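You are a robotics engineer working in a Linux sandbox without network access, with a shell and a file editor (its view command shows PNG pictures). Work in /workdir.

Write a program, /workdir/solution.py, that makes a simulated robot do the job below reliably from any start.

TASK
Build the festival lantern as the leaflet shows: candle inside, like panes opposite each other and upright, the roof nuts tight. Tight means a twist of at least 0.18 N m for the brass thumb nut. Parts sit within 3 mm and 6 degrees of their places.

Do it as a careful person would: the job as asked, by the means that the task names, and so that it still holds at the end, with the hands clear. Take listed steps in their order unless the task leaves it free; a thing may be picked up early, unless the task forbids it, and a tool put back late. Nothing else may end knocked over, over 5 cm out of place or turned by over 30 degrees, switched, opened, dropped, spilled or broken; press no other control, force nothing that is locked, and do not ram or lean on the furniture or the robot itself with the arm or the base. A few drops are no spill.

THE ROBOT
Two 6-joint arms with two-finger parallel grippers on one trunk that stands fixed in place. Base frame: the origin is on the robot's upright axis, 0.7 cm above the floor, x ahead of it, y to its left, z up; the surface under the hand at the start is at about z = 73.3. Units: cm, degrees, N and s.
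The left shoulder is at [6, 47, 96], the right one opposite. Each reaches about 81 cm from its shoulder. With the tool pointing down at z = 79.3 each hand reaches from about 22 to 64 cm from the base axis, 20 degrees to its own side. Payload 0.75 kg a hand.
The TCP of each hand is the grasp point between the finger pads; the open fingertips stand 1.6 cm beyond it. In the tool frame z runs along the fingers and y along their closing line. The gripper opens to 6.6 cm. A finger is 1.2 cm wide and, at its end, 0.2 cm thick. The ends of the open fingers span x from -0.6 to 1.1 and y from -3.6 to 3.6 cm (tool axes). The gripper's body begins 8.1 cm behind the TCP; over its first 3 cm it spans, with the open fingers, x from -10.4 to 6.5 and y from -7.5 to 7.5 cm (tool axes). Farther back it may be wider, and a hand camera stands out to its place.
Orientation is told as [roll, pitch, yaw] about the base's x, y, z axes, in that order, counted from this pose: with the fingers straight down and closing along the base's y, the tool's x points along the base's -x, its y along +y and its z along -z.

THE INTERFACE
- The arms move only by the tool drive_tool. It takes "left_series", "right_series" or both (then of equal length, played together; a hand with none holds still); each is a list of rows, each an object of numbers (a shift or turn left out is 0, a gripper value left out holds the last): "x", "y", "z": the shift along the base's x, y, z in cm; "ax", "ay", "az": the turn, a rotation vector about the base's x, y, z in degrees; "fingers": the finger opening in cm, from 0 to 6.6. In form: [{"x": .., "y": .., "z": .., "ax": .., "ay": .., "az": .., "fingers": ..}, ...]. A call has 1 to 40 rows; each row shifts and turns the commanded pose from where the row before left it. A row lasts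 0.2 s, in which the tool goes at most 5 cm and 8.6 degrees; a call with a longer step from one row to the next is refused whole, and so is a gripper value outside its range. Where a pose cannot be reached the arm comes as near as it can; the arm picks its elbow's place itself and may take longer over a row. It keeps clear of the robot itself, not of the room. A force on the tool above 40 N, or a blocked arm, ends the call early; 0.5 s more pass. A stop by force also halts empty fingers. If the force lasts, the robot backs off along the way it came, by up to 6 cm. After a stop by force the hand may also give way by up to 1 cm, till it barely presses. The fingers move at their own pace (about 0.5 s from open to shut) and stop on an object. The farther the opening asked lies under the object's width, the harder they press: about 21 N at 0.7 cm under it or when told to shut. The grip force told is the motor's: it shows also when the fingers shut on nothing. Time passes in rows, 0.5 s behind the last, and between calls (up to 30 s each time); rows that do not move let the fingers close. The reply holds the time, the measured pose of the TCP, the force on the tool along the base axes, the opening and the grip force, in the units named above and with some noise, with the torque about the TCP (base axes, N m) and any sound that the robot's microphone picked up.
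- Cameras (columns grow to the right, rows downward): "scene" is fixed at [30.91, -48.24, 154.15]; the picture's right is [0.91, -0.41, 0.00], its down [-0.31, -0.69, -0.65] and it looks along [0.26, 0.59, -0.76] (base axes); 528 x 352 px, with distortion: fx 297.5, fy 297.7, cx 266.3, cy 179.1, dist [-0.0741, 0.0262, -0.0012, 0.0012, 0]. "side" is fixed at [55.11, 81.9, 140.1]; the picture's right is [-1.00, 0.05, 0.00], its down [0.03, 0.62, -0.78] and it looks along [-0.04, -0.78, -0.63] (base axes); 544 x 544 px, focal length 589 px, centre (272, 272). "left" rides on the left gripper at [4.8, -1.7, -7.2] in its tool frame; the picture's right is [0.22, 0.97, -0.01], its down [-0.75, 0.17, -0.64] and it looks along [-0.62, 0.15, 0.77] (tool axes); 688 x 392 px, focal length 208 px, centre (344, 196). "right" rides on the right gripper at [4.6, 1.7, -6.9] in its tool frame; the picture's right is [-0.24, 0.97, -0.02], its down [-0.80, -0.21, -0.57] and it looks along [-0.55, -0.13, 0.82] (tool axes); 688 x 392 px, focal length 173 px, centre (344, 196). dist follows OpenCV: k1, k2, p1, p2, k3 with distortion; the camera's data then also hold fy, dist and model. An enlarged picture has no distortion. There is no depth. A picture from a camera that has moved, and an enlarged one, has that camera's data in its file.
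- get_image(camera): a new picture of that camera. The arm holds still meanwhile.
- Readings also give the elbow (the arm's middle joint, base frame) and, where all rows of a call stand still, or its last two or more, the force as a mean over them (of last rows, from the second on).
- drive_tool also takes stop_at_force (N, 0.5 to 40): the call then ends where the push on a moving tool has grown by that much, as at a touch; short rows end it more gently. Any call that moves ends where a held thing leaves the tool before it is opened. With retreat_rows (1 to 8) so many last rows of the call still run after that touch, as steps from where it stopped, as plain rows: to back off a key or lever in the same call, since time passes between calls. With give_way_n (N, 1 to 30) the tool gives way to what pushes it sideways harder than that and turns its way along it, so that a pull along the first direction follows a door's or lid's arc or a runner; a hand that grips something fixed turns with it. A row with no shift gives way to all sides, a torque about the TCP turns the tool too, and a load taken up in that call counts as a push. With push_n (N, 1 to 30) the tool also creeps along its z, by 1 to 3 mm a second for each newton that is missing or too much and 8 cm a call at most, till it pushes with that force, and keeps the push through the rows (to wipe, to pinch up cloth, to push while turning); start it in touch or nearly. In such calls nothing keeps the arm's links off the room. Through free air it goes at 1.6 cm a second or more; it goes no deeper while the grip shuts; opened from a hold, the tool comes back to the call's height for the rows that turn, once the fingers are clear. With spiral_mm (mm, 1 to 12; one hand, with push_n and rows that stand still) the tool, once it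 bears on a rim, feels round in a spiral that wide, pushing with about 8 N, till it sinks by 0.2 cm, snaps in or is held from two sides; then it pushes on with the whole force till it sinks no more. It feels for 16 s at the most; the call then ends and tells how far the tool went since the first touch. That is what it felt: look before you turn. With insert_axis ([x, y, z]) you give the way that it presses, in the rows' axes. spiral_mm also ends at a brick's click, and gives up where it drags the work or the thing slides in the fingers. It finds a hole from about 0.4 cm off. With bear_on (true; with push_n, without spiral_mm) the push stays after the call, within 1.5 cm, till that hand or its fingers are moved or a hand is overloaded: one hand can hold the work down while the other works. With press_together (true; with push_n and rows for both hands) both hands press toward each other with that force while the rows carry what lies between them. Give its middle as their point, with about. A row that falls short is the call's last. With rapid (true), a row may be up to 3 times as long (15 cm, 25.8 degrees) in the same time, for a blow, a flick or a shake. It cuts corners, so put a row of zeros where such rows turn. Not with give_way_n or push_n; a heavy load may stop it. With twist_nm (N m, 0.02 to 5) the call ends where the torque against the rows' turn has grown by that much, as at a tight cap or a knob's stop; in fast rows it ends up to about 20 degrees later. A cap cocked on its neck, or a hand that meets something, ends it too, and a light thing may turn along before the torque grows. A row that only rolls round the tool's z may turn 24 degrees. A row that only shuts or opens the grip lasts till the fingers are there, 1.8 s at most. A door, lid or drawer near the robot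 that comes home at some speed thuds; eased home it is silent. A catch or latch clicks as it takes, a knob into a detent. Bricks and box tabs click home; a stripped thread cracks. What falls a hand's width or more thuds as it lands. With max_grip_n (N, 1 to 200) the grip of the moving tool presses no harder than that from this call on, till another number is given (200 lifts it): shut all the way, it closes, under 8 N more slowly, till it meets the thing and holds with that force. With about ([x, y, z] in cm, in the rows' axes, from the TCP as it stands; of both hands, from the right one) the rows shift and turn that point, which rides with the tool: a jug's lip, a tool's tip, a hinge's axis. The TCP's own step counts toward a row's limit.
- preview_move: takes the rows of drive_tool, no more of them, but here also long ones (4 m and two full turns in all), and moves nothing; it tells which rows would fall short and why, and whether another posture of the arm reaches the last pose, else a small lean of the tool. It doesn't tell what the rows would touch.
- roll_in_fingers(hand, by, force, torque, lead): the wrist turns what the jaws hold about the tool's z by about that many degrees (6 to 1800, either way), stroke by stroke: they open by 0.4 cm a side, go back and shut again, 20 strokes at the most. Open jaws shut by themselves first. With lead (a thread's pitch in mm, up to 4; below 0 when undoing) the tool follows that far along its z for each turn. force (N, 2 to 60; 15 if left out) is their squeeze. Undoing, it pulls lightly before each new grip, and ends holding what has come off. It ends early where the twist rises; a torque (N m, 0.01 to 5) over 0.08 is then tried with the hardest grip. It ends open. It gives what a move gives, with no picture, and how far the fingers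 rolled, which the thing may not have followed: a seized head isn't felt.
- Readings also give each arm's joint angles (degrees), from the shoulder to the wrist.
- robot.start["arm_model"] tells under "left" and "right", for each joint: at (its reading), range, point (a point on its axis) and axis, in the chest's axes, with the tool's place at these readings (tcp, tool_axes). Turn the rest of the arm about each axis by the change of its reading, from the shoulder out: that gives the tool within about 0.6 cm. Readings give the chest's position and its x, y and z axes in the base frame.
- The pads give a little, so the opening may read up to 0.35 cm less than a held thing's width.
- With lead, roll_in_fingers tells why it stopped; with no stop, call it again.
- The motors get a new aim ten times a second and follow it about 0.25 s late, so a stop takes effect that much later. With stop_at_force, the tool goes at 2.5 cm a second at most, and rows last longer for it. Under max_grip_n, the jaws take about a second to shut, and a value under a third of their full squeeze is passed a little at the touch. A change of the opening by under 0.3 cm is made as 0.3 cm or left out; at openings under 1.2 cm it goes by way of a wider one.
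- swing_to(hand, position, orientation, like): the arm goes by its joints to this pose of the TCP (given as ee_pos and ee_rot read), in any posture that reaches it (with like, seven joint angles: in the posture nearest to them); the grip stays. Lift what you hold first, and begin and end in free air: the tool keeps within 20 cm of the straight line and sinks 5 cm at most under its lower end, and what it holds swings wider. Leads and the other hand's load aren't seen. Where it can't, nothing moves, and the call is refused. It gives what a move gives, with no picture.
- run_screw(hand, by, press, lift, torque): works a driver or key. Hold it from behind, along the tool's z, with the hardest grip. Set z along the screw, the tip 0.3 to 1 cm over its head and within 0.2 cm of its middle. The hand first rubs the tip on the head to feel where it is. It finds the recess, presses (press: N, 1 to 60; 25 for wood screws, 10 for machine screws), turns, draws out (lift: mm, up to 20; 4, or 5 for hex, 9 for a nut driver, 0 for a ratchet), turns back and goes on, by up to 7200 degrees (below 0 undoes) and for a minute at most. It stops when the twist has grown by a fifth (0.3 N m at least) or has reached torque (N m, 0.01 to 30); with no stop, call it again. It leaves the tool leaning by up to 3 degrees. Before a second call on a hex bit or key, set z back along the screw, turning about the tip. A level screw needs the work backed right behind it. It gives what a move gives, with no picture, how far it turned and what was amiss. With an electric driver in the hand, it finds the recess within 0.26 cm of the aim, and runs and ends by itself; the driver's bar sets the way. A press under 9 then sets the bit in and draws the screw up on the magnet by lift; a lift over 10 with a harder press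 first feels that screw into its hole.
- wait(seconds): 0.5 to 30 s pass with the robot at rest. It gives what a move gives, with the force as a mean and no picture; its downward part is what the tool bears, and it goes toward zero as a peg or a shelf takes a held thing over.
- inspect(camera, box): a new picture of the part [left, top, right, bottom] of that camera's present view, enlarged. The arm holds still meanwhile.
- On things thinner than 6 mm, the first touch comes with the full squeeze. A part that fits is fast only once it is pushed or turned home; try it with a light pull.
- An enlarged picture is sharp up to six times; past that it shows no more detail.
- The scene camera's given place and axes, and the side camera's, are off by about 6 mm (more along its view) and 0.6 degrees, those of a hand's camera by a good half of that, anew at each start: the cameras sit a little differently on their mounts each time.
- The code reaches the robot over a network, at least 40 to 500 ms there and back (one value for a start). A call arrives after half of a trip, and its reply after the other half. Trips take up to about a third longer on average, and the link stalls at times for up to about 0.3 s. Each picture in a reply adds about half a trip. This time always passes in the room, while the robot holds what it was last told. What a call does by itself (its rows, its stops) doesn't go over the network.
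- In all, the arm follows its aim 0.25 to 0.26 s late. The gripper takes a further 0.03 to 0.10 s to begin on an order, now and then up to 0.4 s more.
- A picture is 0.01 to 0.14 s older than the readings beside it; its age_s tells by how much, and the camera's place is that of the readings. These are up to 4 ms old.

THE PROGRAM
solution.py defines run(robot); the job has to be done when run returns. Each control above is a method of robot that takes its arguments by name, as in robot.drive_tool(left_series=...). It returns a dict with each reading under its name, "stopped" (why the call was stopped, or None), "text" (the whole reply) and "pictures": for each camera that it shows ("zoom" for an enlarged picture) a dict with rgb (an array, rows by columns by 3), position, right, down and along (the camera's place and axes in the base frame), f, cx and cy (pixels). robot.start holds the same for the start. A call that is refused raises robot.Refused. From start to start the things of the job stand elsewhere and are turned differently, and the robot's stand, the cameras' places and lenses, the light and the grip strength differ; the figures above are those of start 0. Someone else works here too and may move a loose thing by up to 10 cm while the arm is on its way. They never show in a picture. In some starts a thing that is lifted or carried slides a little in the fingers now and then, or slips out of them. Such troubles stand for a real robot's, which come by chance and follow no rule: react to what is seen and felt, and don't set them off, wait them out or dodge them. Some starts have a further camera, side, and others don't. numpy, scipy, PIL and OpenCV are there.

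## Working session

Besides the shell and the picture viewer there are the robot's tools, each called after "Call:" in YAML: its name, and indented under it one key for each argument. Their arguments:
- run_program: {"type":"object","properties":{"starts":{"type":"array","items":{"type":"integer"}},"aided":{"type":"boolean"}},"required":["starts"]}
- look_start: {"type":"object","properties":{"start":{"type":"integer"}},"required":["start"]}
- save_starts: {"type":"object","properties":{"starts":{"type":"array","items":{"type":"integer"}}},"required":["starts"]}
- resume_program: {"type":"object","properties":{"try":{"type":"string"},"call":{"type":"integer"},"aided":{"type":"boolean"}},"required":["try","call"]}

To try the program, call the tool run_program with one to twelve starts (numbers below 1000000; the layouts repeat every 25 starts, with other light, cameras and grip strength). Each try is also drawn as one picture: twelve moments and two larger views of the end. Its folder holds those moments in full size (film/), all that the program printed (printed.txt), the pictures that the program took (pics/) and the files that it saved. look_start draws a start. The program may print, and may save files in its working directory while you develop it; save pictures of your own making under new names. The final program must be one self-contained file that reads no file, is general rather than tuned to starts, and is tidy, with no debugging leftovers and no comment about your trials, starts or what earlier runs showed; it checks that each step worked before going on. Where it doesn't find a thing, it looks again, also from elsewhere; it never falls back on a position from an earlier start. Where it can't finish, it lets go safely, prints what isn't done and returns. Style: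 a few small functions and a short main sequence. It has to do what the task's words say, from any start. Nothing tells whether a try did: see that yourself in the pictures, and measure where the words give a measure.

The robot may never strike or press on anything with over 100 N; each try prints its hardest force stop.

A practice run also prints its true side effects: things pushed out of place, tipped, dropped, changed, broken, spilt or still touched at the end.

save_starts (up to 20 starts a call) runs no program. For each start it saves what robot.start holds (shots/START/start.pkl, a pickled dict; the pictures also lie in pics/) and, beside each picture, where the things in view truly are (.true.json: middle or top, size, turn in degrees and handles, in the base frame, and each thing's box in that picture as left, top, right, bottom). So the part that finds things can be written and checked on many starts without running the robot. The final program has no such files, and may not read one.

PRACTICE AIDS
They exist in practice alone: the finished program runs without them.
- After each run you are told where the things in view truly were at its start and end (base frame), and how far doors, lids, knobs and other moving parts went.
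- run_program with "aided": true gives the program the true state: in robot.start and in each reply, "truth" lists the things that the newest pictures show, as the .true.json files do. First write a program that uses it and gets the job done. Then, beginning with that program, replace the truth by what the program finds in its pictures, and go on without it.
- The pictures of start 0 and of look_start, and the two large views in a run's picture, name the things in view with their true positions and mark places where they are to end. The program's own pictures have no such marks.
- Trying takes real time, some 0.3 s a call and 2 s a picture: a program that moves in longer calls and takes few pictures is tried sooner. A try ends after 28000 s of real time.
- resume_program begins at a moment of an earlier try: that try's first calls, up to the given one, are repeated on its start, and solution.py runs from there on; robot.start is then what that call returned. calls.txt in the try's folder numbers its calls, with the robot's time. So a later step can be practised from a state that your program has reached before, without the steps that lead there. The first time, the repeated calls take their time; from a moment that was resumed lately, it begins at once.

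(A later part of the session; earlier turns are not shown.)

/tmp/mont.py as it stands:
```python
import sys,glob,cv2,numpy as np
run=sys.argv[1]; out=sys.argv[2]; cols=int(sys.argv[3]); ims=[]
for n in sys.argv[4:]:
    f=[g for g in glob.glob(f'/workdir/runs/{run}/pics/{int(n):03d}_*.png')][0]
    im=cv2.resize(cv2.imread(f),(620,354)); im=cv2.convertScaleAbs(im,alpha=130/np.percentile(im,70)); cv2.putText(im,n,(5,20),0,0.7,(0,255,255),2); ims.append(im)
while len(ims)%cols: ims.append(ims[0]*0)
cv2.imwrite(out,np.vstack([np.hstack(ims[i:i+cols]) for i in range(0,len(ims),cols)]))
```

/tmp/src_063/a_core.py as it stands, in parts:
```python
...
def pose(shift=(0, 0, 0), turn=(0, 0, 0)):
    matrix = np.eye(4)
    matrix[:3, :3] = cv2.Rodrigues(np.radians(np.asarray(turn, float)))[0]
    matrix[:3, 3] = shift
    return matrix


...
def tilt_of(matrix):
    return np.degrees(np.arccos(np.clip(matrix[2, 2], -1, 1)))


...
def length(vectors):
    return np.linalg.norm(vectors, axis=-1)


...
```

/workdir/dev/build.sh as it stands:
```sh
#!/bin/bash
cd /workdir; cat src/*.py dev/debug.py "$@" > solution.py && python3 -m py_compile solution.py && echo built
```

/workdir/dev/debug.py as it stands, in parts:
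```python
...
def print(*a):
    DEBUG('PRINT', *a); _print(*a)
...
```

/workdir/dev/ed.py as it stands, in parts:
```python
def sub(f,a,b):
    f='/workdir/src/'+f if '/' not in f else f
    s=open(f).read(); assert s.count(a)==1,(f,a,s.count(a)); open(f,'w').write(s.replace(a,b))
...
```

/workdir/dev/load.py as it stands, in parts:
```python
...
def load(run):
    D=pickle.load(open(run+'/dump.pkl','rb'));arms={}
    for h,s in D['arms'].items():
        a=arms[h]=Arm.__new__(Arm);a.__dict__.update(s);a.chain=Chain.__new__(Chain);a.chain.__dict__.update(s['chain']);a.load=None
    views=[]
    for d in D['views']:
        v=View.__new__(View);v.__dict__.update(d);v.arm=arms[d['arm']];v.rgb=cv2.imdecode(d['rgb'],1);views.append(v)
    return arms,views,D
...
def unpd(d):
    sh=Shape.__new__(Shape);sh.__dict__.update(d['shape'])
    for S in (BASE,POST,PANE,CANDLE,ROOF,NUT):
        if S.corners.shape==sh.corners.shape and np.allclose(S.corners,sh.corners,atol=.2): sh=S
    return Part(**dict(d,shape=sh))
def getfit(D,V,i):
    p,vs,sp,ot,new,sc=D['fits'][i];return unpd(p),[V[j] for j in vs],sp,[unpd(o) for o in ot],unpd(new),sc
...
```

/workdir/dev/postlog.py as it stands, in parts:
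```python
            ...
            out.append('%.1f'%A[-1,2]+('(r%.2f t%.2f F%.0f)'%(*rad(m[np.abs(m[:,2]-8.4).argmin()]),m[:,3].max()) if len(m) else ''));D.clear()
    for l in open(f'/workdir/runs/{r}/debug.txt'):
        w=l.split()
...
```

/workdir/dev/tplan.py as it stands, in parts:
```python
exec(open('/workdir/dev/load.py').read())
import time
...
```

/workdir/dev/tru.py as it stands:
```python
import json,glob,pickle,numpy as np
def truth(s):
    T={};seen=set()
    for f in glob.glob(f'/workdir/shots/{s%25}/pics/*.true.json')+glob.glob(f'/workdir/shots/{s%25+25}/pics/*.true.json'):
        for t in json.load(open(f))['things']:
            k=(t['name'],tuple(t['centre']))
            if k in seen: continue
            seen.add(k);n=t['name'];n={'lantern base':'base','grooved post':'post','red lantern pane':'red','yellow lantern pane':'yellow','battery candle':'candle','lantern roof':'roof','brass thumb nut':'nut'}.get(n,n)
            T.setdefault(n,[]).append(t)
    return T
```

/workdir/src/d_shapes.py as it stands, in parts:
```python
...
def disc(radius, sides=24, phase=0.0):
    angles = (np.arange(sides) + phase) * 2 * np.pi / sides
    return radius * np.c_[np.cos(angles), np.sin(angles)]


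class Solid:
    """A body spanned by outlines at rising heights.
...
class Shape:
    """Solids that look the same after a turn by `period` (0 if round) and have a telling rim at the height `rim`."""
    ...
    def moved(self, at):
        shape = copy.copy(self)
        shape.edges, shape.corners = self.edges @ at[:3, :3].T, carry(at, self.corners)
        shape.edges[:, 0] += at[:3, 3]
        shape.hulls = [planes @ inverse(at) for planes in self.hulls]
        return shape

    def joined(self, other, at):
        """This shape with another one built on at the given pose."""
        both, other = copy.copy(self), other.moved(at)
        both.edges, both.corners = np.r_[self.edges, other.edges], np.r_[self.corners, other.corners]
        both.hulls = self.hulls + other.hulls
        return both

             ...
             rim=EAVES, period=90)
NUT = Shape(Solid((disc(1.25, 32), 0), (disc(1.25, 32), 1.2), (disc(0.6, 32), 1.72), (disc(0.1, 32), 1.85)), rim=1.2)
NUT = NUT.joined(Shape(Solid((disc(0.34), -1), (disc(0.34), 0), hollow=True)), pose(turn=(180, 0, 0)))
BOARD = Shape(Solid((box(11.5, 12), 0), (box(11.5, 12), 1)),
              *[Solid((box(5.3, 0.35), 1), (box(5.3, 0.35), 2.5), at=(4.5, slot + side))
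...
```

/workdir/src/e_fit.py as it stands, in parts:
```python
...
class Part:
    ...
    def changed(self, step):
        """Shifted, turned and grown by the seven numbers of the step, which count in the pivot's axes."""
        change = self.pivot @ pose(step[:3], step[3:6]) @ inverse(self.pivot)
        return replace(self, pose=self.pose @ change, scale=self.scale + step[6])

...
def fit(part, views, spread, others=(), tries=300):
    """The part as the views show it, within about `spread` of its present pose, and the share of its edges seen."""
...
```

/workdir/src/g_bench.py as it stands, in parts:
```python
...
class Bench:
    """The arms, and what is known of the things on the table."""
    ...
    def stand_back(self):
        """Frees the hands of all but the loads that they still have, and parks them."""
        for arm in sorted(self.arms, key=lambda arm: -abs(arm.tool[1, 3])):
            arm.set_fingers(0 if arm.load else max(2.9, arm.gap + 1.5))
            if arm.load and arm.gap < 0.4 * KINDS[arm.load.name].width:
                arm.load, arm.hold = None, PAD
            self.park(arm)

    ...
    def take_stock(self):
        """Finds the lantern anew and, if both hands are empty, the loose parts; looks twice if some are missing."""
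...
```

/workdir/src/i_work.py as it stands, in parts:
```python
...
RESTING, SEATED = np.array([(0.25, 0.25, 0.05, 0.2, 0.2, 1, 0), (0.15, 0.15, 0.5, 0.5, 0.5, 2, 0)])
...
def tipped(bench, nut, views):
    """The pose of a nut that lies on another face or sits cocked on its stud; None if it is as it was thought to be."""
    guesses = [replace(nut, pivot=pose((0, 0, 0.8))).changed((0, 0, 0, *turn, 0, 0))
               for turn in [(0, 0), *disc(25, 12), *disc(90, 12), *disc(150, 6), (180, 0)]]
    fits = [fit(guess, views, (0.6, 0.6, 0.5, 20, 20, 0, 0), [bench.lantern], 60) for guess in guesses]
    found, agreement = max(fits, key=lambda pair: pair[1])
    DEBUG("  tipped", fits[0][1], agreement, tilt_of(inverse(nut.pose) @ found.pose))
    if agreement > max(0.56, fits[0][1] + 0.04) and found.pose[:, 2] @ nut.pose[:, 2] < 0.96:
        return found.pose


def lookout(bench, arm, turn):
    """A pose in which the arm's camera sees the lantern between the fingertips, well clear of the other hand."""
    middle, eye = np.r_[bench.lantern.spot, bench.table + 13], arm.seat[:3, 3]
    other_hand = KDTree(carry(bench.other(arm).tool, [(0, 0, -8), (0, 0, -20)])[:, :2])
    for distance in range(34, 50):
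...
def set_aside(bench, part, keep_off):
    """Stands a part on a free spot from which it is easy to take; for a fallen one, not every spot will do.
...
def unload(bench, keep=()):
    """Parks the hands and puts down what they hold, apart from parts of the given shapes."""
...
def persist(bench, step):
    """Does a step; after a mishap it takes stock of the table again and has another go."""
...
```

Call:
run_program:
  starts: [17,40]

```text
start 17: the program ran to its end; ended at 1375 s after 557 calls; force stops 0; side effects: none; picture: runs/066_start17/film.png
truly, at the start (base frame, cm): lantern base middle [54.6, -0.3, 81.1], turned -101.0 degrees; grooved post middle [51.2, 33.8, 80.2], turned -10.0 degrees; grooved post middle [55.4, 36.3, 80.2], turned -40.0 degrees; grooved post middle [62.4, 33.6, 80.2], turned 97.0 degrees; grooved post middle [70.2, 35.1, 80.2], turned -120.0 degrees; red lantern pane middle [49.8, 22.4, 80.1], turned -98.0 degrees; yellow lantern pane middle [60.0, 20.5, 80.1], turned -85.0 degrees; red lantern pane middle [56.1, 21.5, 80.1], turned -98.0 degrees; yellow lantern pane middle [68.7, 19.8, 80.1], turned -98.0 degrees; battery candle middle [55.3, -39.1, 76.9], turned 66.0 degrees; lantern roof middle [62.6, -24.2, 76.2], turned -88.0 degrees; brass thumb nut middle [39.5, -7.9, 74.0], turned 132.0 degrees; brass thumb nut middle [51.4, -20.7, 74.0], turned 108.0 degrees; brass thumb nut middle [44.8, -23.5, 74.0], turned 107.0 degrees; brass thumb nut middle [48.9, -40.9, 74.0], turned 43.0 degrees; small socket wheel middle [35.9, 67.0, 74.8], turned -130.0 degrees
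truly, at the end (base frame, cm): lantern base middle [29.7, 5.3, 81.1], turned -74.0 degrees; grooved post middle [51.2, 33.8, 80.2], turned -10.0 degrees; grooved post middle [55.4, 36.3, 80.2], turned -40.0 degrees; grooved post middle [62.4, 33.6, 80.2], turned 97.0 degrees; grooved post middle [70.2, 35.1, 80.2], turned -120.0 degrees; red lantern pane middle [49.8, 22.4, 80.1], turned -98.0 degrees; yellow lantern pane middle [60.0, 20.5, 80.1], turned -85.0 degrees; red lantern pane middle [56.1, 21.5, 80.1], turned -98.0 degrees; yellow lantern pane middle [68.7, 19.8, 80.1], turned -98.0 degrees; battery candle middle [55.3, -39.1, 76.9], turned 66.0 degrees; lantern roof middle [62.6, -24.2, 76.2], turned -88.0 degrees; brass thumb nut middle [27.4, -34.6, 74.0], turned 20.0 degrees; brass thumb nut middle [27.6, -26.6, 74.0], turned -101.0 degrees; brass thumb nut middle [47.8, -18.9, 74.0], turned 105.0 degrees; brass thumb nut middle [48.9, -40.9, 74.0], turned 43.0 degrees; white melon seed dish middle [47.9, -55.0, 74.8], turned -2.0 degrees
lay the nut is not where it was
setup no hand can take the nut there [ 52.46 -20.84]
setup a nut had tipped and had to be turned [ 36. -28.]
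found [array([ 48.11, -19.05]), array([ 36.14, -28.48]), array([ 49.54, -41.  ]), array([ 51.89, -20.43])]
a nut had tipped and had to be turned [ 34. -20.] 42.0
no tip seen [ 28. -27.]
a nut had tipped and had to be turned [ 37. -20.] 100.0
a nut had tipped and had to be turned [ 37. -20.] 42.0
no tip seen [ 28. -35.]

start 40: the program ran to its end; ended at 946 s after 489 calls; force stops 0; side effects: none; picture: runs/066_start40/film.png
truly, at the start (base frame, cm): lantern base middle [55.6, -12.4, 80.6], turned -123.0 degrees; grooved post middle [40.6, 26.6, 79.8], turned 173.0 degrees; grooved post middle [45.8, 28.0, 79.8], turned -14.0 degrees; grooved post middle [51.9, 26.6, 79.8], turned -107.0 degrees; grooved post middle [58.7, 23.0, 79.8], turned 63.0 degrees; red lantern pane middle [40.4, 15.8, 79.7], turned -97.0 degrees; yellow lantern pane middle [46.1, 15.1, 79.7], turned -97.0 degrees; red lantern pane middle [51.7, 14.3, 79.7], turned -97.0 degrees; yellow lantern pane middle [57.4, 13.6, 79.7], turned -97.0 degrees; battery candle middle [59.0, -50.5, 76.8], turned 101.0 degrees; lantern roof middle [57.8, -36.1, 76.2], turned -89.0 degrees; brass thumb nut middle [37.9, -22.8, 74.2], turned 117.0 degrees; brass thumb nut middle [38.0, -28.7, 74.2], turned 86.0 degrees; brass thumb nut middle [31.7, -38.4, 74.2], turned 52.0 degrees; brass thumb nut middle [45.4, -47.2, 74.2], turned 115.0 degrees; pine parts board middle [49.6, 18.9, 74.7], turned -97.0 degrees
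truly, at the end (base frame, cm): lantern base middle [27.4, 0.4, 80.6], turned 161.0 degrees; grooved post middle [40.6, 26.6, 79.8], turned 173.0 degrees; grooved post middle [45.8, 28.0, 79.8], turned -14.0 degrees; grooved post middle [51.9, 26.6, 79.8], turned -107.0 degrees; grooved post middle [58.7, 23.0, 79.8], turned 63.0 degrees; red lantern pane middle [40.4, 15.8, 79.7], turned -97.0 degrees; yellow lantern pane middle [46.1, 15.1, 79.7], turned -97.0 degrees; red lantern pane middle [51.7, 14.3, 79.7], turned -97.0 degrees; yellow lantern pane middle [57.4, 13.6, 79.7], turned -97.0 degrees; battery candle middle [59.0, -50.5, 76.8], turned 101.0 degrees; lantern roof middle [57.8, -36.1, 76.2], turned -89.0 degrees; brass thumb nut middle [31.0, -25.9, 74.2], turned 59.0 degrees; brass thumb nut middle [44.3, -29.0, 74.2], turned 87.0 degrees; brass thumb nut middle [30.9, -35.0, 74.2], turned 174.0 degrees; brass thumb nut middle [45.4, -47.2, 74.2], turned 115.0 degrees; small socket wheel middle [30.6, 59.4, 75.0], turned -114.0 degrees
lay the nut is not where it was
setup the nut is not where it was [ 39.48 -36.43]
setup a nut had tipped and had to be turned [ 27. -49.]
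found [array([ 44.36, -29.07]), array([ 45.55, -47.32]), array([ 27.54, -48.98]), array([ 39.81, -36.42])]
a nut had tipped and had to be turned [ 30. -32.] 42.0
no tip seen [ 31. -26.]
a nut had tipped and had to be turned [ 29. -36.] 100.0
a nut had tipped and had to be turned [ 46. -17.] 42.0
no tip seen [ 31. -35.]
```

```bash
cd /workdir && for s in 17 40; do grep "tipped\|measure nut\|PRINT\|^plan\|grip nut" runs/066_start$s/debug.txt | cut -c1-110 | uniq; echo; done; grep -h " tipped " runs/065*/debug.txt runs/059*/debug.txt | awk '{d=$3-$2; n++; if(d>m)m=d; if ($2<lo||!lo) lo=$2; s+=$2} END{print n,m,lo,s/n}'
```

```text
plan nut right [39.66 -8.15] cost 5.13 lean 0.00 [  50.44   48.76   74.09   -3.62   58.83 -144.56] [ 42.95  24
  tipped 0.70 0.70 2.04
  measure nut 0.67 [-0.02  0.   -0.14  0.   -0.    0.  ] [39.68 -8.16 73.  ]
  measure nut 0.70 [-0. -0. -0.  0. -0. -0.] [39.68 -8.16 73.  ]
  grip nut 2.54 2.60
plan nut right [ 51.85 -20.82] cost 51.85 lean 30.00 [ 31.15  39.93 100.39  -6.09  11.37   3.49] [ 46.18  53.7
  tipped 0.72 0.72 0.77
  measure nut 0.71 [-0.01  0.05  0.17 -0.    0.    0.  ] [ 51.82 -20.78  73.11]
  measure nut 0.69 [ 0.03  0.01  0.    0.    0.   -0.  ] [ 51.83 -20.76  73.11]
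  grip nut 2.51 2.60
plan nut right [ 45.28 -23.77] cost 63.33 lean 35.00 [ 37.85  65.67  48.39 -16.43 100.31 -20.39] [  20.39   34
  tipped 0.66 0.68 10.10
  measure nut 0.66 [-0.06 -0.07  0.    0.   -0.   -0.  ] [ 45.25 -23.69  72.99]
  measure nut 0.00 [-0. -0. -0. -0.  0. -0.] [ 45.25 -23.69  72.99]
PRINT lay the nut is not where it was
plan nut right [ 30. -26.] cost 52.98 lean 30.00 [  30.12   35.13  111.11   20.71   60.13 -152.16] [ 57.52  42
  tipped 0.73 0.73 0.16
  measure nut 0.74 [0.11 0.17 0.16 0.   0.   0.  ] [ 29.85 -26.13  73.16]
  measure nut 0.78 [-0.02 -0.05  0.    0.    0.   -0.  ] [ 29.88 -26.08  73.16]
  grip nut 2.54 2.60
plan nut right [ 51.85 -20.82] cost 1.82 lean 0.00 [30.98 52.56 66.94 -3.63 62.18  1.  ] [ 35.41  17.87 140.49
  tipped 0.46 0.65 92.81
PRINT setup no hand can take the nut there [ 52.46 -20.84]
plan nut right [ 30. -26.] cost 0.85 lean 0.00 [ 42.89  24.47 125.71  -3.63  31.5   -2.09] [ 42.89  24.47 125.
  tipped 0.42 0.69 89.92
plan nut right [ 30.27 -26.38] cost 112.72 lean 100.00 [ 37.55  22.19 130.53  17.9   24.91 105.31] [  16.38   
  tipped 0.66 0.66 1.78
  measure nut 0.63 [-0.04  0.01  0.01 -0.01  0.27  0.  ] [ 30.26 -26.37  74.48]
  measure nut 0.69 [ 0.03  0.02  0.    0.    0.   -0.  ] [ 30.24 -26.37  74.45]
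  grip nut 2.54 2.60
PRINT setup a nut had tipped and had to be turned [ 36. -28.]
PRINT found [array([ 48.11, -19.05]), array([ 36.14, -28.48]), array([ 49.54, -41.  ]), array([ 51.89, -20.43]
plan nut right [ 51.89 -20.43] cost 2.08 lean 0.00 [31.22 52.72 66.09 -3.63 62.87 16.24] [ 43.69  22.5  130.56
  tipped 0.47 0.62 93.40
plan nut right [ 52.4  -20.86] cost 62.59 lean 50.00 [ 47.02  53.9   75.96 -55.36  62.34 118.91] [ 44.43  34.6
  tipped 0.68 0.68 1.98
  measure nut 0.68 [ 0.    0.06 -0.03 -0.14 -0.13  0.  ] [ 52.38 -20.92  74.44]
  measure nut 0.65 [-0.03 -0.01  0.   -0.   -0.   -0.  ] [ 52.39 -20.91  74.47]
  grip nut 2.48 2.60
PRINT a nut had tipped and had to be turned [ 34. -20.] 42.00
plan nut right [ 33.54 -20.27] cost 1.60 lean 0.00 [ 45.55  31.84 110.3   -3.63  39.54   0.57] [ 43.69  22.5  
  tipped 0.34 0.46 20.38
  measure nut 0.71 [ 1.14  0.16  0.21  0.01 -0.04  0.  ] [ 34.44 -19.56  73.08]
  measure nut 0.73 [ 0.02  0.   -0.   -0.   -0.   -0.  ] [ 34.46 -19.55  73.08]
  grip nut 2.54 2.60
PRINT no tip seen [ 28. -27.]
plan nut right [ 36.14 -28.48] cost 1.30 lean 0.00 [ 33.24  27.7  118.02  -3.63  35.97   3.25] [ 30.69  17.98 
  tipped 0.68 0.79 144.19
plan nut right [ 35.91 -28.35] cost 126.43 lean 105.00 [  20.68   45.85   92.34   19.01   77.95 -158.14] [ 42.
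  tipped 0.78 0.78 0.62
  measure nut 0.78 [-0.14 -0.02 -0.3   0.2   0.46 -0.  ] [ 35.85 -28.37  75.14]
  measure nut 0.67 [0.03 0.04 0.06 0.   0.01 0.  ] [ 35.87 -28.33  75.08]
  grip nut 2.51 2.60
PRINT a nut had tipped and had to be turned [ 37. -20.] 100.00
plan nut right [ 36.32 -20.39] cost 1.27 lean 0.00 [ 42.69  34.14 105.43  -3.63  42.11  -2.29] [ 30.69  17.98 
  tipped 0.51 0.62 79.41
plan nut right [ 37.05 -20.99] cost 44.65 lean 35.00 [ 60.12  49.23  88.67 -42.4   74.81 143.  ] [ 12.83  21.0
  tipped 0.39 0.60 93.01
plan nut right [ 37.14 -19.8 ] cost 85.01 lean 70.00 [ 47.69  27.58 123.13 -51.01  14.88  60.13] [40.19 50.43 
  tipped 0.70 0.70 2.51
  measure nut 0.66 [-0.12 -0.01 -0.08  0.35  0.02 -0.  ] [ 37.2  -19.75  74.49]
  measure nut 0.74 [-0.    0.02  0.    0.   -0.    0.  ] [ 37.2  -19.77  74.49]
  grip nut 2.48 2.60
PRINT a nut had tipped and had to be turned [ 37. -20.] 42.00
plan nut right [ 36.54 -20.27] cost 1.27 lean 0.00 [ 42.61  34.45 104.79  -3.63  42.45  -2.36] [ 30.69  17.98 
  tipped 0.44 0.46 20.21
  measure nut 0.73 [ 1.17  0.22  0.25  0.01 -0.02  0.  ] [ 37.44 -19.49  73.12]
  measure nut 0.74 [ 0.03 -0.02  0.   -0.   -0.    0.  ] [ 37.47 -19.5   73.12]
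  grip nut 2.54 2.60
PRINT no tip seen [ 28. -35.]

plan nut right [ 37.9  -22.86] cost 8.71 lean 0.00 [ 38.33  32.09 108.51  -1.35  37.67  -3.36] [ 17.83  25.71 
  tipped 0.81 0.81 0.86
  measure nut 0.81 [ 0.09  0.07 -0.03  0.    0.    0.  ] [ 37.95 -22.75  73.33]
  measure nut 0.79 [-0.   -0.01  0.    0.    0.    0.  ] [ 37.95 -22.76  73.33]
  grip nut 2.23 2.34
plan nut right [ 37.99 -28.73] cost 41.08 lean 25.00 [ 43.78  34.67 108.76 -29.35  50.84 -37.57] [ 53.66  37.9
  tipped 0.73 0.73 4.98
  measure nut 0.67 [ 0.06  0.04 -0.11  0.    0.    0.  ] [ 38.04 -28.77  73.35]
  measure nut 0.00 [ 0.  0. -0.  0. -0. -0.] [ 38.04 -28.77  73.35]
PRINT lay the nut is not where it was
plan nut right [ 39. -37.] cost 63.92 lean 30.00 [17.27 41.89 95.67 -0.32 70.7   4.98] [   0.02   38.76  106.3
  tipped 0.72 0.74 9.20
  measure nut 0.69 [-0.04 -0.04  0.01 -0.   -0.   -0.  ] [ 39.03 -36.95  73.35]
  measure nut 0.72 [-0.02 -0.01 -0.   -0.   -0.    0.  ] [ 39.05 -36.94  73.35]
  grip nut 2.23 2.34
plan nut right [ 31.68 -38.46] cost 51.46 lean 30.00 [ 18.41  33.31 114.82   0.41  60.1    5.43] [  -9.45   27
  tipped 0.73 0.73 3.99
  measure nut 0.69 [-0.07 -0.   -0.1  -0.    0.    0.  ] [ 31.75 -38.44  73.38]
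  measure nut 0.70 [-0.01 -0.01 -0.   -0.   -0.    0.  ] [ 31.76 -38.43  73.38]
  grip nut 2.26 2.34
plan nut right [ 39. -37.] cost 5.47 lean 0.00 [ 17.87  25.41 122.32  -1.35  30.54   6.14] [ 39.92  21.63 130.
  tipped 0.41 0.49 94.32
  measure nut 0.42 [0.13 0.74 0.09 0.   0.   0.  ] [ 39.48 -36.43  73.44]
  measure nut 0.45 [ 0.39  0.26  0.01  0.   -0.    0.  ] [ 39.96 -36.4   73.44]
PRINT setup the nut is not where it was [ 39.48 -36.43]
plan nut right [ 31.68 -38.46] cost 5.50 lean 0.00 [ 19.81  18.04 138.57  -1.35  21.67  -6.91] [ 39.92  21.63 
  tipped 0.47 0.58 93.42
plan nut right [ 32.   -38.05] cost 112.33 lean 105.00 [ 26.05  19.37 136.27 -22.97  28.84 133.22] [ -2.61  34
  tipped 0.76 0.77 6.33
  measure nut 0.76 [-0.12  0.24 -0.02  3.98 -4.63  0.01] [ 32.23 -38.01  74.63]
  measure nut 0.77 [ 0.04  0.   -0.    0.   -0.   -0.  ] [ 32.23 -38.01  74.59]
  grip nut 2.23 2.34
PRINT setup a nut had tipped and had to be turned [ 27. -49.]
PRINT found [array([ 44.36, -29.07]), array([ 45.55, -47.32]), array([ 27.54, -48.98]), array([ 39.81, -36.42]
plan nut right [ 39.81 -36.42] cost 2.49 lean 0.00 [ 18.38  26.34 120.13  -1.35  31.79   6.65] [ 41.51  23.84 
  tipped 0.48 0.73 89.56
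plan nut right [ 39.44 -35.91] cost 57.93 lean 50.00 [   0.37   39.59  105.13   33.07   63.96 -145.77] [ 33.22
  tipped 0.70 0.70 1.21
  measure nut 0.69 [-0.04  0.03  0.11 -0.03  0.55  0.  ] [ 39.53 -35.99  74.49]
  measure nut 0.81 [ 0.03 -0.   -0.   -0.    0.   -0.  ] [ 39.53 -35.99  74.46]
  grip nut 2.23 2.34
PRINT a nut had tipped and had to be turned [ 30. -32.] 42.00
plan nut right [ 29.54 -32.27] cost 7.46 lean 0.00 [ 33.51  18.95 136.81  -1.35  22.51   6.79] [ 41.51  23.84 
  tipped 0.81 0.81 0.25
  measure nut 0.80 [ 0.6   0.62  0.03  0.   -0.   -0.  ] [ 30.27 -31.82  73.31]
  measure nut 0.78 [-0.01 -0.01 -0.    0.   -0.   -0.  ] [ 30.26 -31.83  73.31]
  grip nut 2.23 2.34
PRINT no tip seen [ 31. -26.]
plan nut right [ 27.54 -48.98] cost 2.67 lean 0.00 [ -4.38  12.95 150.03  -1.37  15.28  -1.07] [ 27.08  18.86 
  tipped 0.67 0.80 143.07
plan nut right [ 27.21 -48.94] cost 137.91 lean 105.00 [ -2.31  33.92 121.07  -3.66  61.34   3.87] [ 26.98  15
  tipped 0.86 0.86 1.37
  measure nut 0.85 [-0.02 -0.01 -0.13 -0.09 -0.51  0.  ] [ 27.15 -48.94  74.99]
  measure nut 0.82 [ 0.02 -0.01 -0.   -0.    0.   -0.  ] [ 27.14 -48.95  74.98]
  grip nut 2.23 2.34
PRINT a nut had tipped and had to be turned [ 29. -36.] 100.00
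plan nut right [ 29.68 -35.61] cost 7.60 lean 0.00 [ 27.2   17.53 140.07  -1.35  20.67   0.47] [ 27.08  18.86 
  tipped 0.50 0.69 89.49
plan nut right [ 28.59 -36.2 ] cost 58.40 lean 55.00 [ 28.16  35.   113.82  -2.62  63.93   2.44] [ 40.7   40.4
  tipped 0.66 0.67 1.28
  measure nut 0.67 [-0.06  0.01 -0.04 -0.23  0.29 -0.  ] [ 28.55 -36.21  74.51]
  measure nut 0.69 [ 0.   -0.01 -0.01 -0.   -0.    0.  ] [ 28.55 -36.23  74.5 ]
  grip nut 2.23 2.34
PRINT a nut had tipped and had to be turned [ 46. -17.] 42.00
plan nut right [ 46.54 -17.  ] cost 2.75 lean 0.00 [37.57 46.37 78.66 -1.35 53.24 -4.15] [ 27.08  18.86 137.01
  tipped 0.79 0.79 2.30
  measure nut 0.76 [-0.41  0.29 -0.05  0.   -0.    0.  ] [ 46.07 -16.83  73.23]
  measure nut 0.78 [-0.    0.03  0.    0.    0.    0.  ] [ 46.06 -16.8   73.23]
  grip nut 2.28 2.34
PRINT no tip seen [ 31. -35.]

139 0.02 0.58 0.73259
```

Call:
save_starts:
  starts: [117]

```text
shots/117: start.pkl, pics/000_scene.true.json, pics/000_right.true.json, pics/000_left.true.json, pics/000_side.true.json
```

```bash
cd /workdir && python3 - <<'E'
import pickle,zlib,base64
s=pickle.load(open('shots/117/start.pkl','rb'))
s['pictures']={k:dict(v,rgb=v['rgb']*0) for k,v in s['pictures'].items() if k in('left','right')}
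open('/tmp/x117.py','w').write('''
import zlib,base64
_S=pickle.loads(zlib.decompress(base64.b64decode(%r)))
class _R:
    def __init__(s,r): s.r=r;s.start={**_S,**r.start,'pictures':_S['pictures'],'arm_model':_S['arm_model']}
    def __getattr__(s,k): return getattr(s.r,k)
def _run(robot):
    b=Bench(_R(robot));persist(b,draw_near)
    for k in range(4):
        nut=min([p for p in b.loose if p.name=='nut'],key=lambda p:length(p.spot-((31,-26) if k==0 else nut.spot)))
        try: set_aside(b,nut,[b.lantern.spot]);print('no tip seen',nut.spot);break
        except b.mishaps as e: print(e,nut.spot,tilt_of(nut.pose));unload(b);b.take_stock()
    b.stand_back()
'''%base64.b64encode(zlib.compress(pickle.dumps(s))))
E
dev/build.sh /tmp/x117.py
```

```text
built
```

Call:
resume_program:
  try: "064_start117"
  call: 87

```text
start 117: the program ran to its end; ended at 501 s after 148 calls; force stops 0; side effects: none; picture: runs/068_start117/film.png
truly, at the start (base frame, cm): lantern base middle [54.6, -0.3, 81.1], turned -101.0 degrees; grooved post middle [51.2, 33.8, 80.2], turned -10.0 degrees; grooved post middle [55.4, 36.3, 80.2], turned -40.0 degrees; grooved post middle [62.4, 33.6, 80.2], turned 97.0 degrees; grooved post middle [70.2, 35.1, 80.2], turned -120.0 degrees; red lantern pane middle [49.8, 22.4, 80.1], turned -98.0 degrees; yellow lantern pane middle [60.0, 20.5, 80.1], turned -85.0 degrees; red lantern pane middle [56.1, 21.5, 80.1], turned -98.0 degrees; yellow lantern pane middle [68.7, 19.8, 80.1], turned -98.0 degrees; battery candle middle [55.3, -39.1, 76.9], turned 66.0 degrees; lantern roof middle [62.6, -24.2, 76.2], turned -88.0 degrees; brass thumb nut middle [39.5, -7.9, 74.0], turned 132.0 degrees; brass thumb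 nut middle [51.4, -20.7, 74.0], turned 108.0 degrees; brass thumb nut middle [44.8, -23.5, 74.0], turned 107.0 degrees; brass thumb nut middle [48.9, -40.9, 74.0], turned 43.0 degrees; small socket wheel middle [35.9, 67.0, 74.8], turned -130.0 degrees
truly, at the end (base frame, cm): 
no tip seen [ 34. -23.]
```

```bash
cd /workdir && grep "tipped\|measure nut\|PRINT\|^plan\|grip nut\|^stock" runs/068_start117/debug.txt | sed 's/.*(.nut/nut/' | cut -c1-110 | uniq; grep "^find nut" runs/068_start117/debug.txt | head -8; ls runs/068_start117/pics | grep zoom.png | tr '\n' ' '; python3 /tmp/mont.py 064_start117 /tmp/m1.png 3 90 94 97 186 190 192; sed -n 70,87p runs/064_start117/calls.txt | tr '\n' ';'; sed -n 148,182p runs/064_start117/calls.txt | tr '\n' ';'
```

```text
nut', [49.6, -41.0, 73.1])]
plan nut right [ 33.16 -30.24] cost 0.90 lean 0.00 [ 33.57  23.32 125.97  -3.53  32.39   3.95] [ 42.23  29.85 
  tipped 0.80 0.83 176.83
  measure nut 0.76 [ 0.08 -0.02 -0.09 -0.    0.01  0.  ] [ 33.23 -30.28  73.44]
  measure nut 0.77 [ 0.03  0.   -0.   -0.    0.   -0.  ] [ 33.27 -30.28  73.44]
  grip nut 2.55 2.60
PRINT no tip seen [ 34. -23.]
find nut [ 51.85 -20.7   72.92] 0.51
find nut [ 45.25 -23.67  72.94] 0.49
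find nut [ 33.16 -30.24  73.53] 0.58
find nut [ 49.61 -40.95  73.07] 0.52
189_zoom.png 193_zoom.png 195_zoom.png 235_zoom.png 238_zoom.png 240_zoom.png 242_zoom.png 245_zoom.png 249_zoom.png 251_zoom.png 70 163.4 s inspect;71 164.9 s drive_tool;72 166.8 s drive_tool;73 169.2 s drive_tool;74 169.4 s inspect;75 172.5 s drive_tool;76 172.6 s inspect;77 174.5 s drive_tool;78 176.1 s drive_tool;79 177.6 s drive_tool;80 179.1 s drive_tool;81 180.1 s drive_tool;82 182.0 s drive_tool;83 183.0 s drive_tool;84 186.4 s drive_tool;85 194.1 s drive_tool;86 196.8 s drive_tool;87 197.7 s swing_to;148 312.2 s drive_tool;149 312.3 s get_image;150 316.5 s drive_tool;151 316.6 s get_image;152 328.9 s drive_tool;153 334.5 s drive_tool;154 334.7 s inspect;155 336.3 s drive_tool;156 338.2 s drive_tool;157 340.0 s drive_tool;158 340.1 s inspect;159 342.8 s drive_tool;160 342.9 s inspect;161 345.0 s drive_tool;162 346.4 s drive_tool;163 348.1 s drive_tool;164 349.7 s drive_tool;165 350.7 s drive_tool;166 352.8 s drive_tool;167 354.8 s drive_tool;168 356.9 s drive_tool;169 358.7 s drive_tool;170 360.6 s drive_tool;171 362.4 s drive_tool;172 364.1 s drive_tool;173 365.8 s drive_tool;174 367.4 s drive_tool;175 369.1 s drive_tool;176 370.8 s drive_tool;177 372.5 s drive_tool;178 374.1 s drive_tool;179 375.8 s drive_tool;180 377.2 s drive_tool;181 378.9 s drive_tool;182 380.6 s drive_tool;
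```

View /tmp/m1.png

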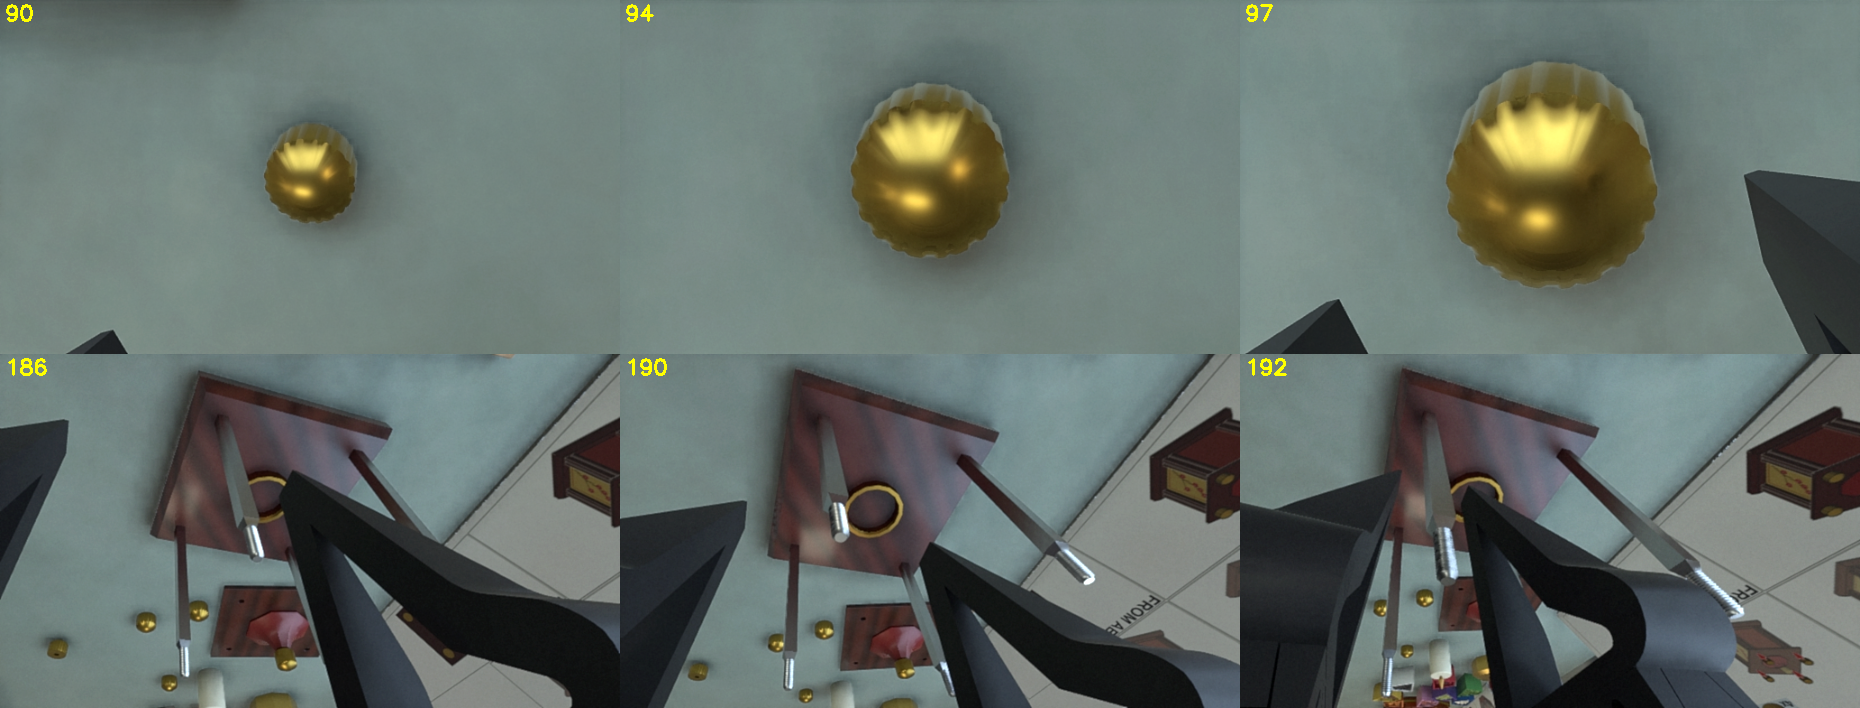

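```bash
cd /workdir && cat > /tmp/bore.py <<'E'
exec(open('/workdir/dev/load.py').read())
DEBUG=lambda *a:0
Bs={r:Shape(Solid((disc(r), -1), (disc(r), 0), hollow=True)).moved(pose(turn=(180,0,0))) for r in (0.32,0.34)}
for r in sys.argv[1:]:
    A,V,D=load('runs/'+r);out=[]
    n=32 if r[:3] in('066','068') else 25
    for l in open(f'runs/{r}/debug.txt'):
        w=l.split()
        if w[:2]==['.','fit']: f=int(w[2])
        if w[:1]==['tipped']:
            p,vs,sp,ot,new,sc=getfit(D,V,f-n+1);p.shape=NUT
            up,a=fit(p.changed((0,0,0,180,0,0,0)),vs,sp,ot,60)
            out.append('%s:%.2f/%s'%(w[3].split('.')[0],a-sc,'/'.join('%.2f'%fit(replace(up,shape=B),vs,RESTING,[up],60)[1] for B in Bs.values())))
    print(r,' '.join(out))
E
OMP_NUM_THREADS=1 timeout 560 python3 /tmp/bore.py 068_start117 066_start17 066_start40 065_start115 065_start117 065_start124 $(ls runs | grep ^059 | head -5)
```

```text
068_start117 176:0.03/0.78/0.86
066_start17 2:-0.15/0.30/0.26 0:-0.19/0.27/0.24 10:-0.13/0.31/0.31 0:-0.19/0.30/0.29 92:-0.06/0.30/0.32 89:-0.05/0.25/0.26 1:-0.19/0.39/0.41 93:-0.10/0.33/0.30 1:-0.20/0.05/0.02 20:0.01/0.43/0.39 144:-0.04/0.76/0.79 0:-0.38/0.00/0.00 79:-0.05/0.38/0.34 93:-0.05/0.28/0.26 2:-0.19/0.31/0.31 20:-0.05/0.26/0.24
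066_start40 0:-0.21/0.24/0.22 4:-0.23/0.26/0.27 9:-0.14/0.37/0.30 3:-0.22/0.30/0.27 94:-0.02/0.34/0.33 93:-0.05/0.37/0.36 6:-0.23/0.00/0.00 89:-0.07/0.33/0.33 1:-0.13/0.13/0.13 0:-0.24/0.31/0.30 143:-0.03/0.73/0.78 1:-0.08/0.00/0.00 89:-0.06/0.30/0.33 1:-0.22/0.42/0.42 2:-0.43/0.32/0.30Traceback (most recent call last):
  File "/tmp/bore.py", line 11, in <module>
    p,vs,sp,ot,new,sc=getfit(D,V,f-n+1);p.shape=NUT
                      ~~~~~~^^^^^^^^^^^
  File "<string>", line 46, in getfit
  File "<string>", line 44, in unpd
TypeError: Part.__init__() got an unexpected keyword argument 'origin'
```

```bash
cd /workdir && python3 - <<'E'
exec(open('/workdir/dev/ed.py').read())
sub('d_shapes.py','''NUT = Shape(Solid((disc(1.25, 32), 0), (disc(1.25, 32), 1.2), (disc(0.6, 32), 1.72), (disc(0.1, 32), 1.85)), rim=1.2)
NUT = NUT.joined(Shape(Solid((disc(0.34), -1), (disc(0.34), 0), hollow=True)), pose(turn=(180, 0, 0)))
''','''BORE = Shape(Solid((disc(0.34), -1), (disc(0.34), 0), hollow=True)).moved(pose(turn=(180, 0, 0)))
NUT = Shape(Solid((disc(1.25, 32), 0), (disc(1.25, 32), 1.2), (disc(0.6, 32), 1.72), (disc(0.1, 32), 1.85)),
            rim=1.2).joined(BORE, pose())
''')
sub('i_work.py','''        return found.pose


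def lookout''','''        return found.pose
    flipped = fits[-1][0]
    if fit(replace(flipped, shape=BORE), views, RESTING, [flipped], 60)[1] > 0.62:
        return flipped.pose


def lookout''')
E
sed -i "s/return Part(\*\*dict(d,shape=sh))/return Part(**{k:v for k,v in dict(d,shape=sh).items() if k!='origin'})/" dev/load.py; dev/build.sh /tmp/x117.py
OMP_NUM_THREADS=1 timeout 560 python3 /tmp/bore.py 065_start115 065_start117 065_start124 $(ls runs | grep ^059 ) | tr ' ' '\n' | grep / | awk -F/ '{print $3}' | sort -n | tail -8 | tr '\n' ' '
```

```text
built
0.40 0.41 0.41 0.41 0.42 0.42 0.43 0.46 
```

Call:
resume_program:
  try: "064_start117"
  call: 87

```text
start 117: the program ran to its end; ended at 1319 s after 487 calls; force stops 0; side effects: none; picture: runs/069_start117/film.png
truly, at the start (base frame, cm): lantern base middle [54.6, -0.3, 81.1], turned -101.0 degrees; grooved post middle [51.2, 33.8, 80.2], turned -10.0 degrees; grooved post middle [55.4, 36.3, 80.2], turned -40.0 degrees; grooved post middle [62.4, 33.6, 80.2], turned 97.0 degrees; grooved post middle [70.2, 35.1, 80.2], turned -120.0 degrees; red lantern pane middle [49.8, 22.4, 80.1], turned -98.0 degrees; yellow lantern pane middle [60.0, 20.5, 80.1], turned -85.0 degrees; red lantern pane middle [56.1, 21.5, 80.1], turned -98.0 degrees; yellow lantern pane middle [68.7, 19.8, 80.1], turned -98.0 degrees; battery candle middle [55.3, -39.1, 76.9], turned 66.0 degrees; lantern roof middle [62.6, -24.2, 76.2], turned -88.0 degrees; brass thumb nut middle [39.5, -7.9, 74.0], turned 132.0 degrees; brass thumb nut middle [51.4, -20.7, 74.0], turned 108.0 degrees; brass thumb nut middle [44.8, -23.5, 74.0], turned 107.0 degrees; brass thumb nut middle [48.9, -40.9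, 74.0], turned 43.0 degrees; small socket wheel middle [35.9, 67.0, 74.8], turned -130.0 degrees
truly, at the end (base frame, cm): lantern base middle [29.5, 5.6, 81.1], turned -74.0 degrees; grooved post middle [51.2, 33.8, 80.2], turned -10.0 degrees; grooved post middle [55.4, 36.3, 80.2], turned -40.0 degrees; grooved post middle [62.4, 33.6, 80.2], turned 97.0 degrees; grooved post middle [70.2, 35.1, 80.2], turned -120.0 degrees; red lantern pane middle [49.8, 22.4, 80.1], turned -98.0 degrees; yellow lantern pane middle [60.0, 20.5, 80.1], turned -85.0 degrees; red lantern pane middle [56.1, 21.5, 80.1], turned -98.0 degrees; yellow lantern pane middle [68.7, 19.8, 80.1], turned -98.0 degrees; battery candle middle [55.3, -39.1, 76.9], turned 66.0 degrees; lantern roof middle [62.6, -24.2, 76.2], turned -88.0 degrees; brass thumb nut middle [30.4, -26.8, 74.0], turned 133.0 degrees; brass thumb nut middle [51.4, -20.7, 74.0], turned 108.0 degrees; brass thumb nut middle [44.8, -23.5, 74.0], turned 107.0 degrees; brass thumb nut middle [48.9, -40.9, 74.0], turned 43.0 degrees; white melon seed dish middle [47.9, -55.0, 74.8], turned -2.0 degrees
a nut had tipped and had to be turned [ 29. -37.] 100.0
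a nut had tipped and had to be turned [ 31. -19.] 42.0
no tip seen [ 31. -27.]
```

```bash
cd /workdir && cat runs/064_start124/printed.txt | cut -c1-120; grep -n swing_to runs/064_start124/calls.txt; ls runs/064_start124/pics | grep png | sort -n | sed 's/.png//' | tr '\n' ' ' | sed 's/_zoom/z/g; s/_left/L/g; s/_right/R/g' | sed -E 's/([0-9]+[LR] ){6,}/[survey] /g'
```

```text
Mishap: the nut is not where it was.
Mishap: the left arm was stopped: stopped in row 1 (left hand): the held thing left the tool; the commanded pose is now 
Mishap: no hand can take the nut there.
Mishap: no hand can take the nut there.
Mishap: no hand can take the nut there.
Mishap: a nut had tipped and was stood up again.
1:1 1.0 s swing_to
2:2 2.0 s swing_to
1072:1072 2400.8 s swing_to
000L 000R 000_scene 000_side [survey] 089z 094z 096z 122z 126z 129z 170z 173z 175z 177z 181z 184z 186z 202z 203z 205z 206z 217z 218z 220z 221z 226z 228z 230z 245z 246z 249z 250z 274z 275z 277z 278z 283z 285z 287z 302z 303z 305z 306z 330z 331z 333z 334z 338z 340z 342z 357z 358z 360z 361z 385z 386z 388z 389z 393z 395z 397z 412z 413z 415z 416z 439z 440z 442z 443z 448z 451z 453z 468z 469z 471z 472z 493z 494z 497z 498z 502z 505z 507z 522z 523z 525z 526z 535z 536z 538z 539z 562z 563z 565z 566z 570z 573z 575z 590z 591z 593z 594z 616z 617z 619z 620z 624z 627z [survey] 715z 718z 720z 734z 735z 737z 738z 761z 762z 764z 765z 769z 772z 774z 789z 790z 792z 793z 805z 806z 808z 809z 813z 816z 818z 833z 835z 836R 837z 868z 870z [survey] 936z 937z 939z 940z 943z 947z 949z 963z 965z 966R 967z 982z 984z 986z [survey] 1272z 1273z 1275z 1276z 1279z 1281z 1283z 1330z 1331z 1333z 1334z 1338z 1341z 1343z 1358z 1360z 1361R 1362z 1381z 1383z 1385z 1548z 1549z 1551z 1552z 1556z 1559z 1562z 1576z 1578z 1579R 1580z 1612z 1614z 1616z 1778z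 1779z 1781z 1782z 1787z 1790z [survey] 1923z 1927z [survey] 1995z 1999z [survey] 2067z 2071z 2074z 2077z 2079z [survey] 2166z 2169z 2171z 2186z 2188z 2189L 2190z 2206z 2208z 2210z 2406z 2407z 2409z 2410z 2415z 2418z [survey] 
```

```bash
cd /workdir && python3 /tmp/mont.py 064_start124 /tmp/m1.png 3 833 837 870 1787 1790 1923 1927 2071 2077; python3 -c "
import json
for n in (1790,1927,2071,2079): print(json.load(open('/workdir/runs/064_start124/pics/%d_zoom.json'%n))['position'])"; sed -n 1040,1073p runs/064_start124/calls.txt | tr '\n' ';' | sed 's/drive_tool//g'
```

```text
[45.44, 12.49, 85.09]
[45.5, 12.36, 84.43]
[45.42, 12.37, 85.13]
[45.45, 13.11, 80.63]
1040 2344.7 s ;1041 2346.5 s ;1042 2348.2 s ;1043 2349.9 s ;1044 2351.7 s ;1045 2353.4 s ;1046 2355.1 s ;1047 2356.8 s ;1048 2358.6 s ;1049 2360.2 s ;1050 2362.0 s ;1051 2363.6 s ;1052 2365.3 s ;1053 2367.1 s ;1054 2368.7 s ;1055 2370.4 s ;1056 2372.2 s ;1057 2373.3 s ;1058 2377.7 s ;1059 2379.5 s ;1060 2381.3 s ;1061 2383.0 s ;1062 2384.7 s ;1063 2386.3 s ;1064 2388.0 s ;1065 2389.8 s ;1066 2391.5 s ;1067 2393.2 s ;1068 2394.9 s ;1069 2396.6 s ;1070 2398.3 s ;1071 2399.7 s ;1072 2400.8 s swing_to;1073 2401.8 s ;
```

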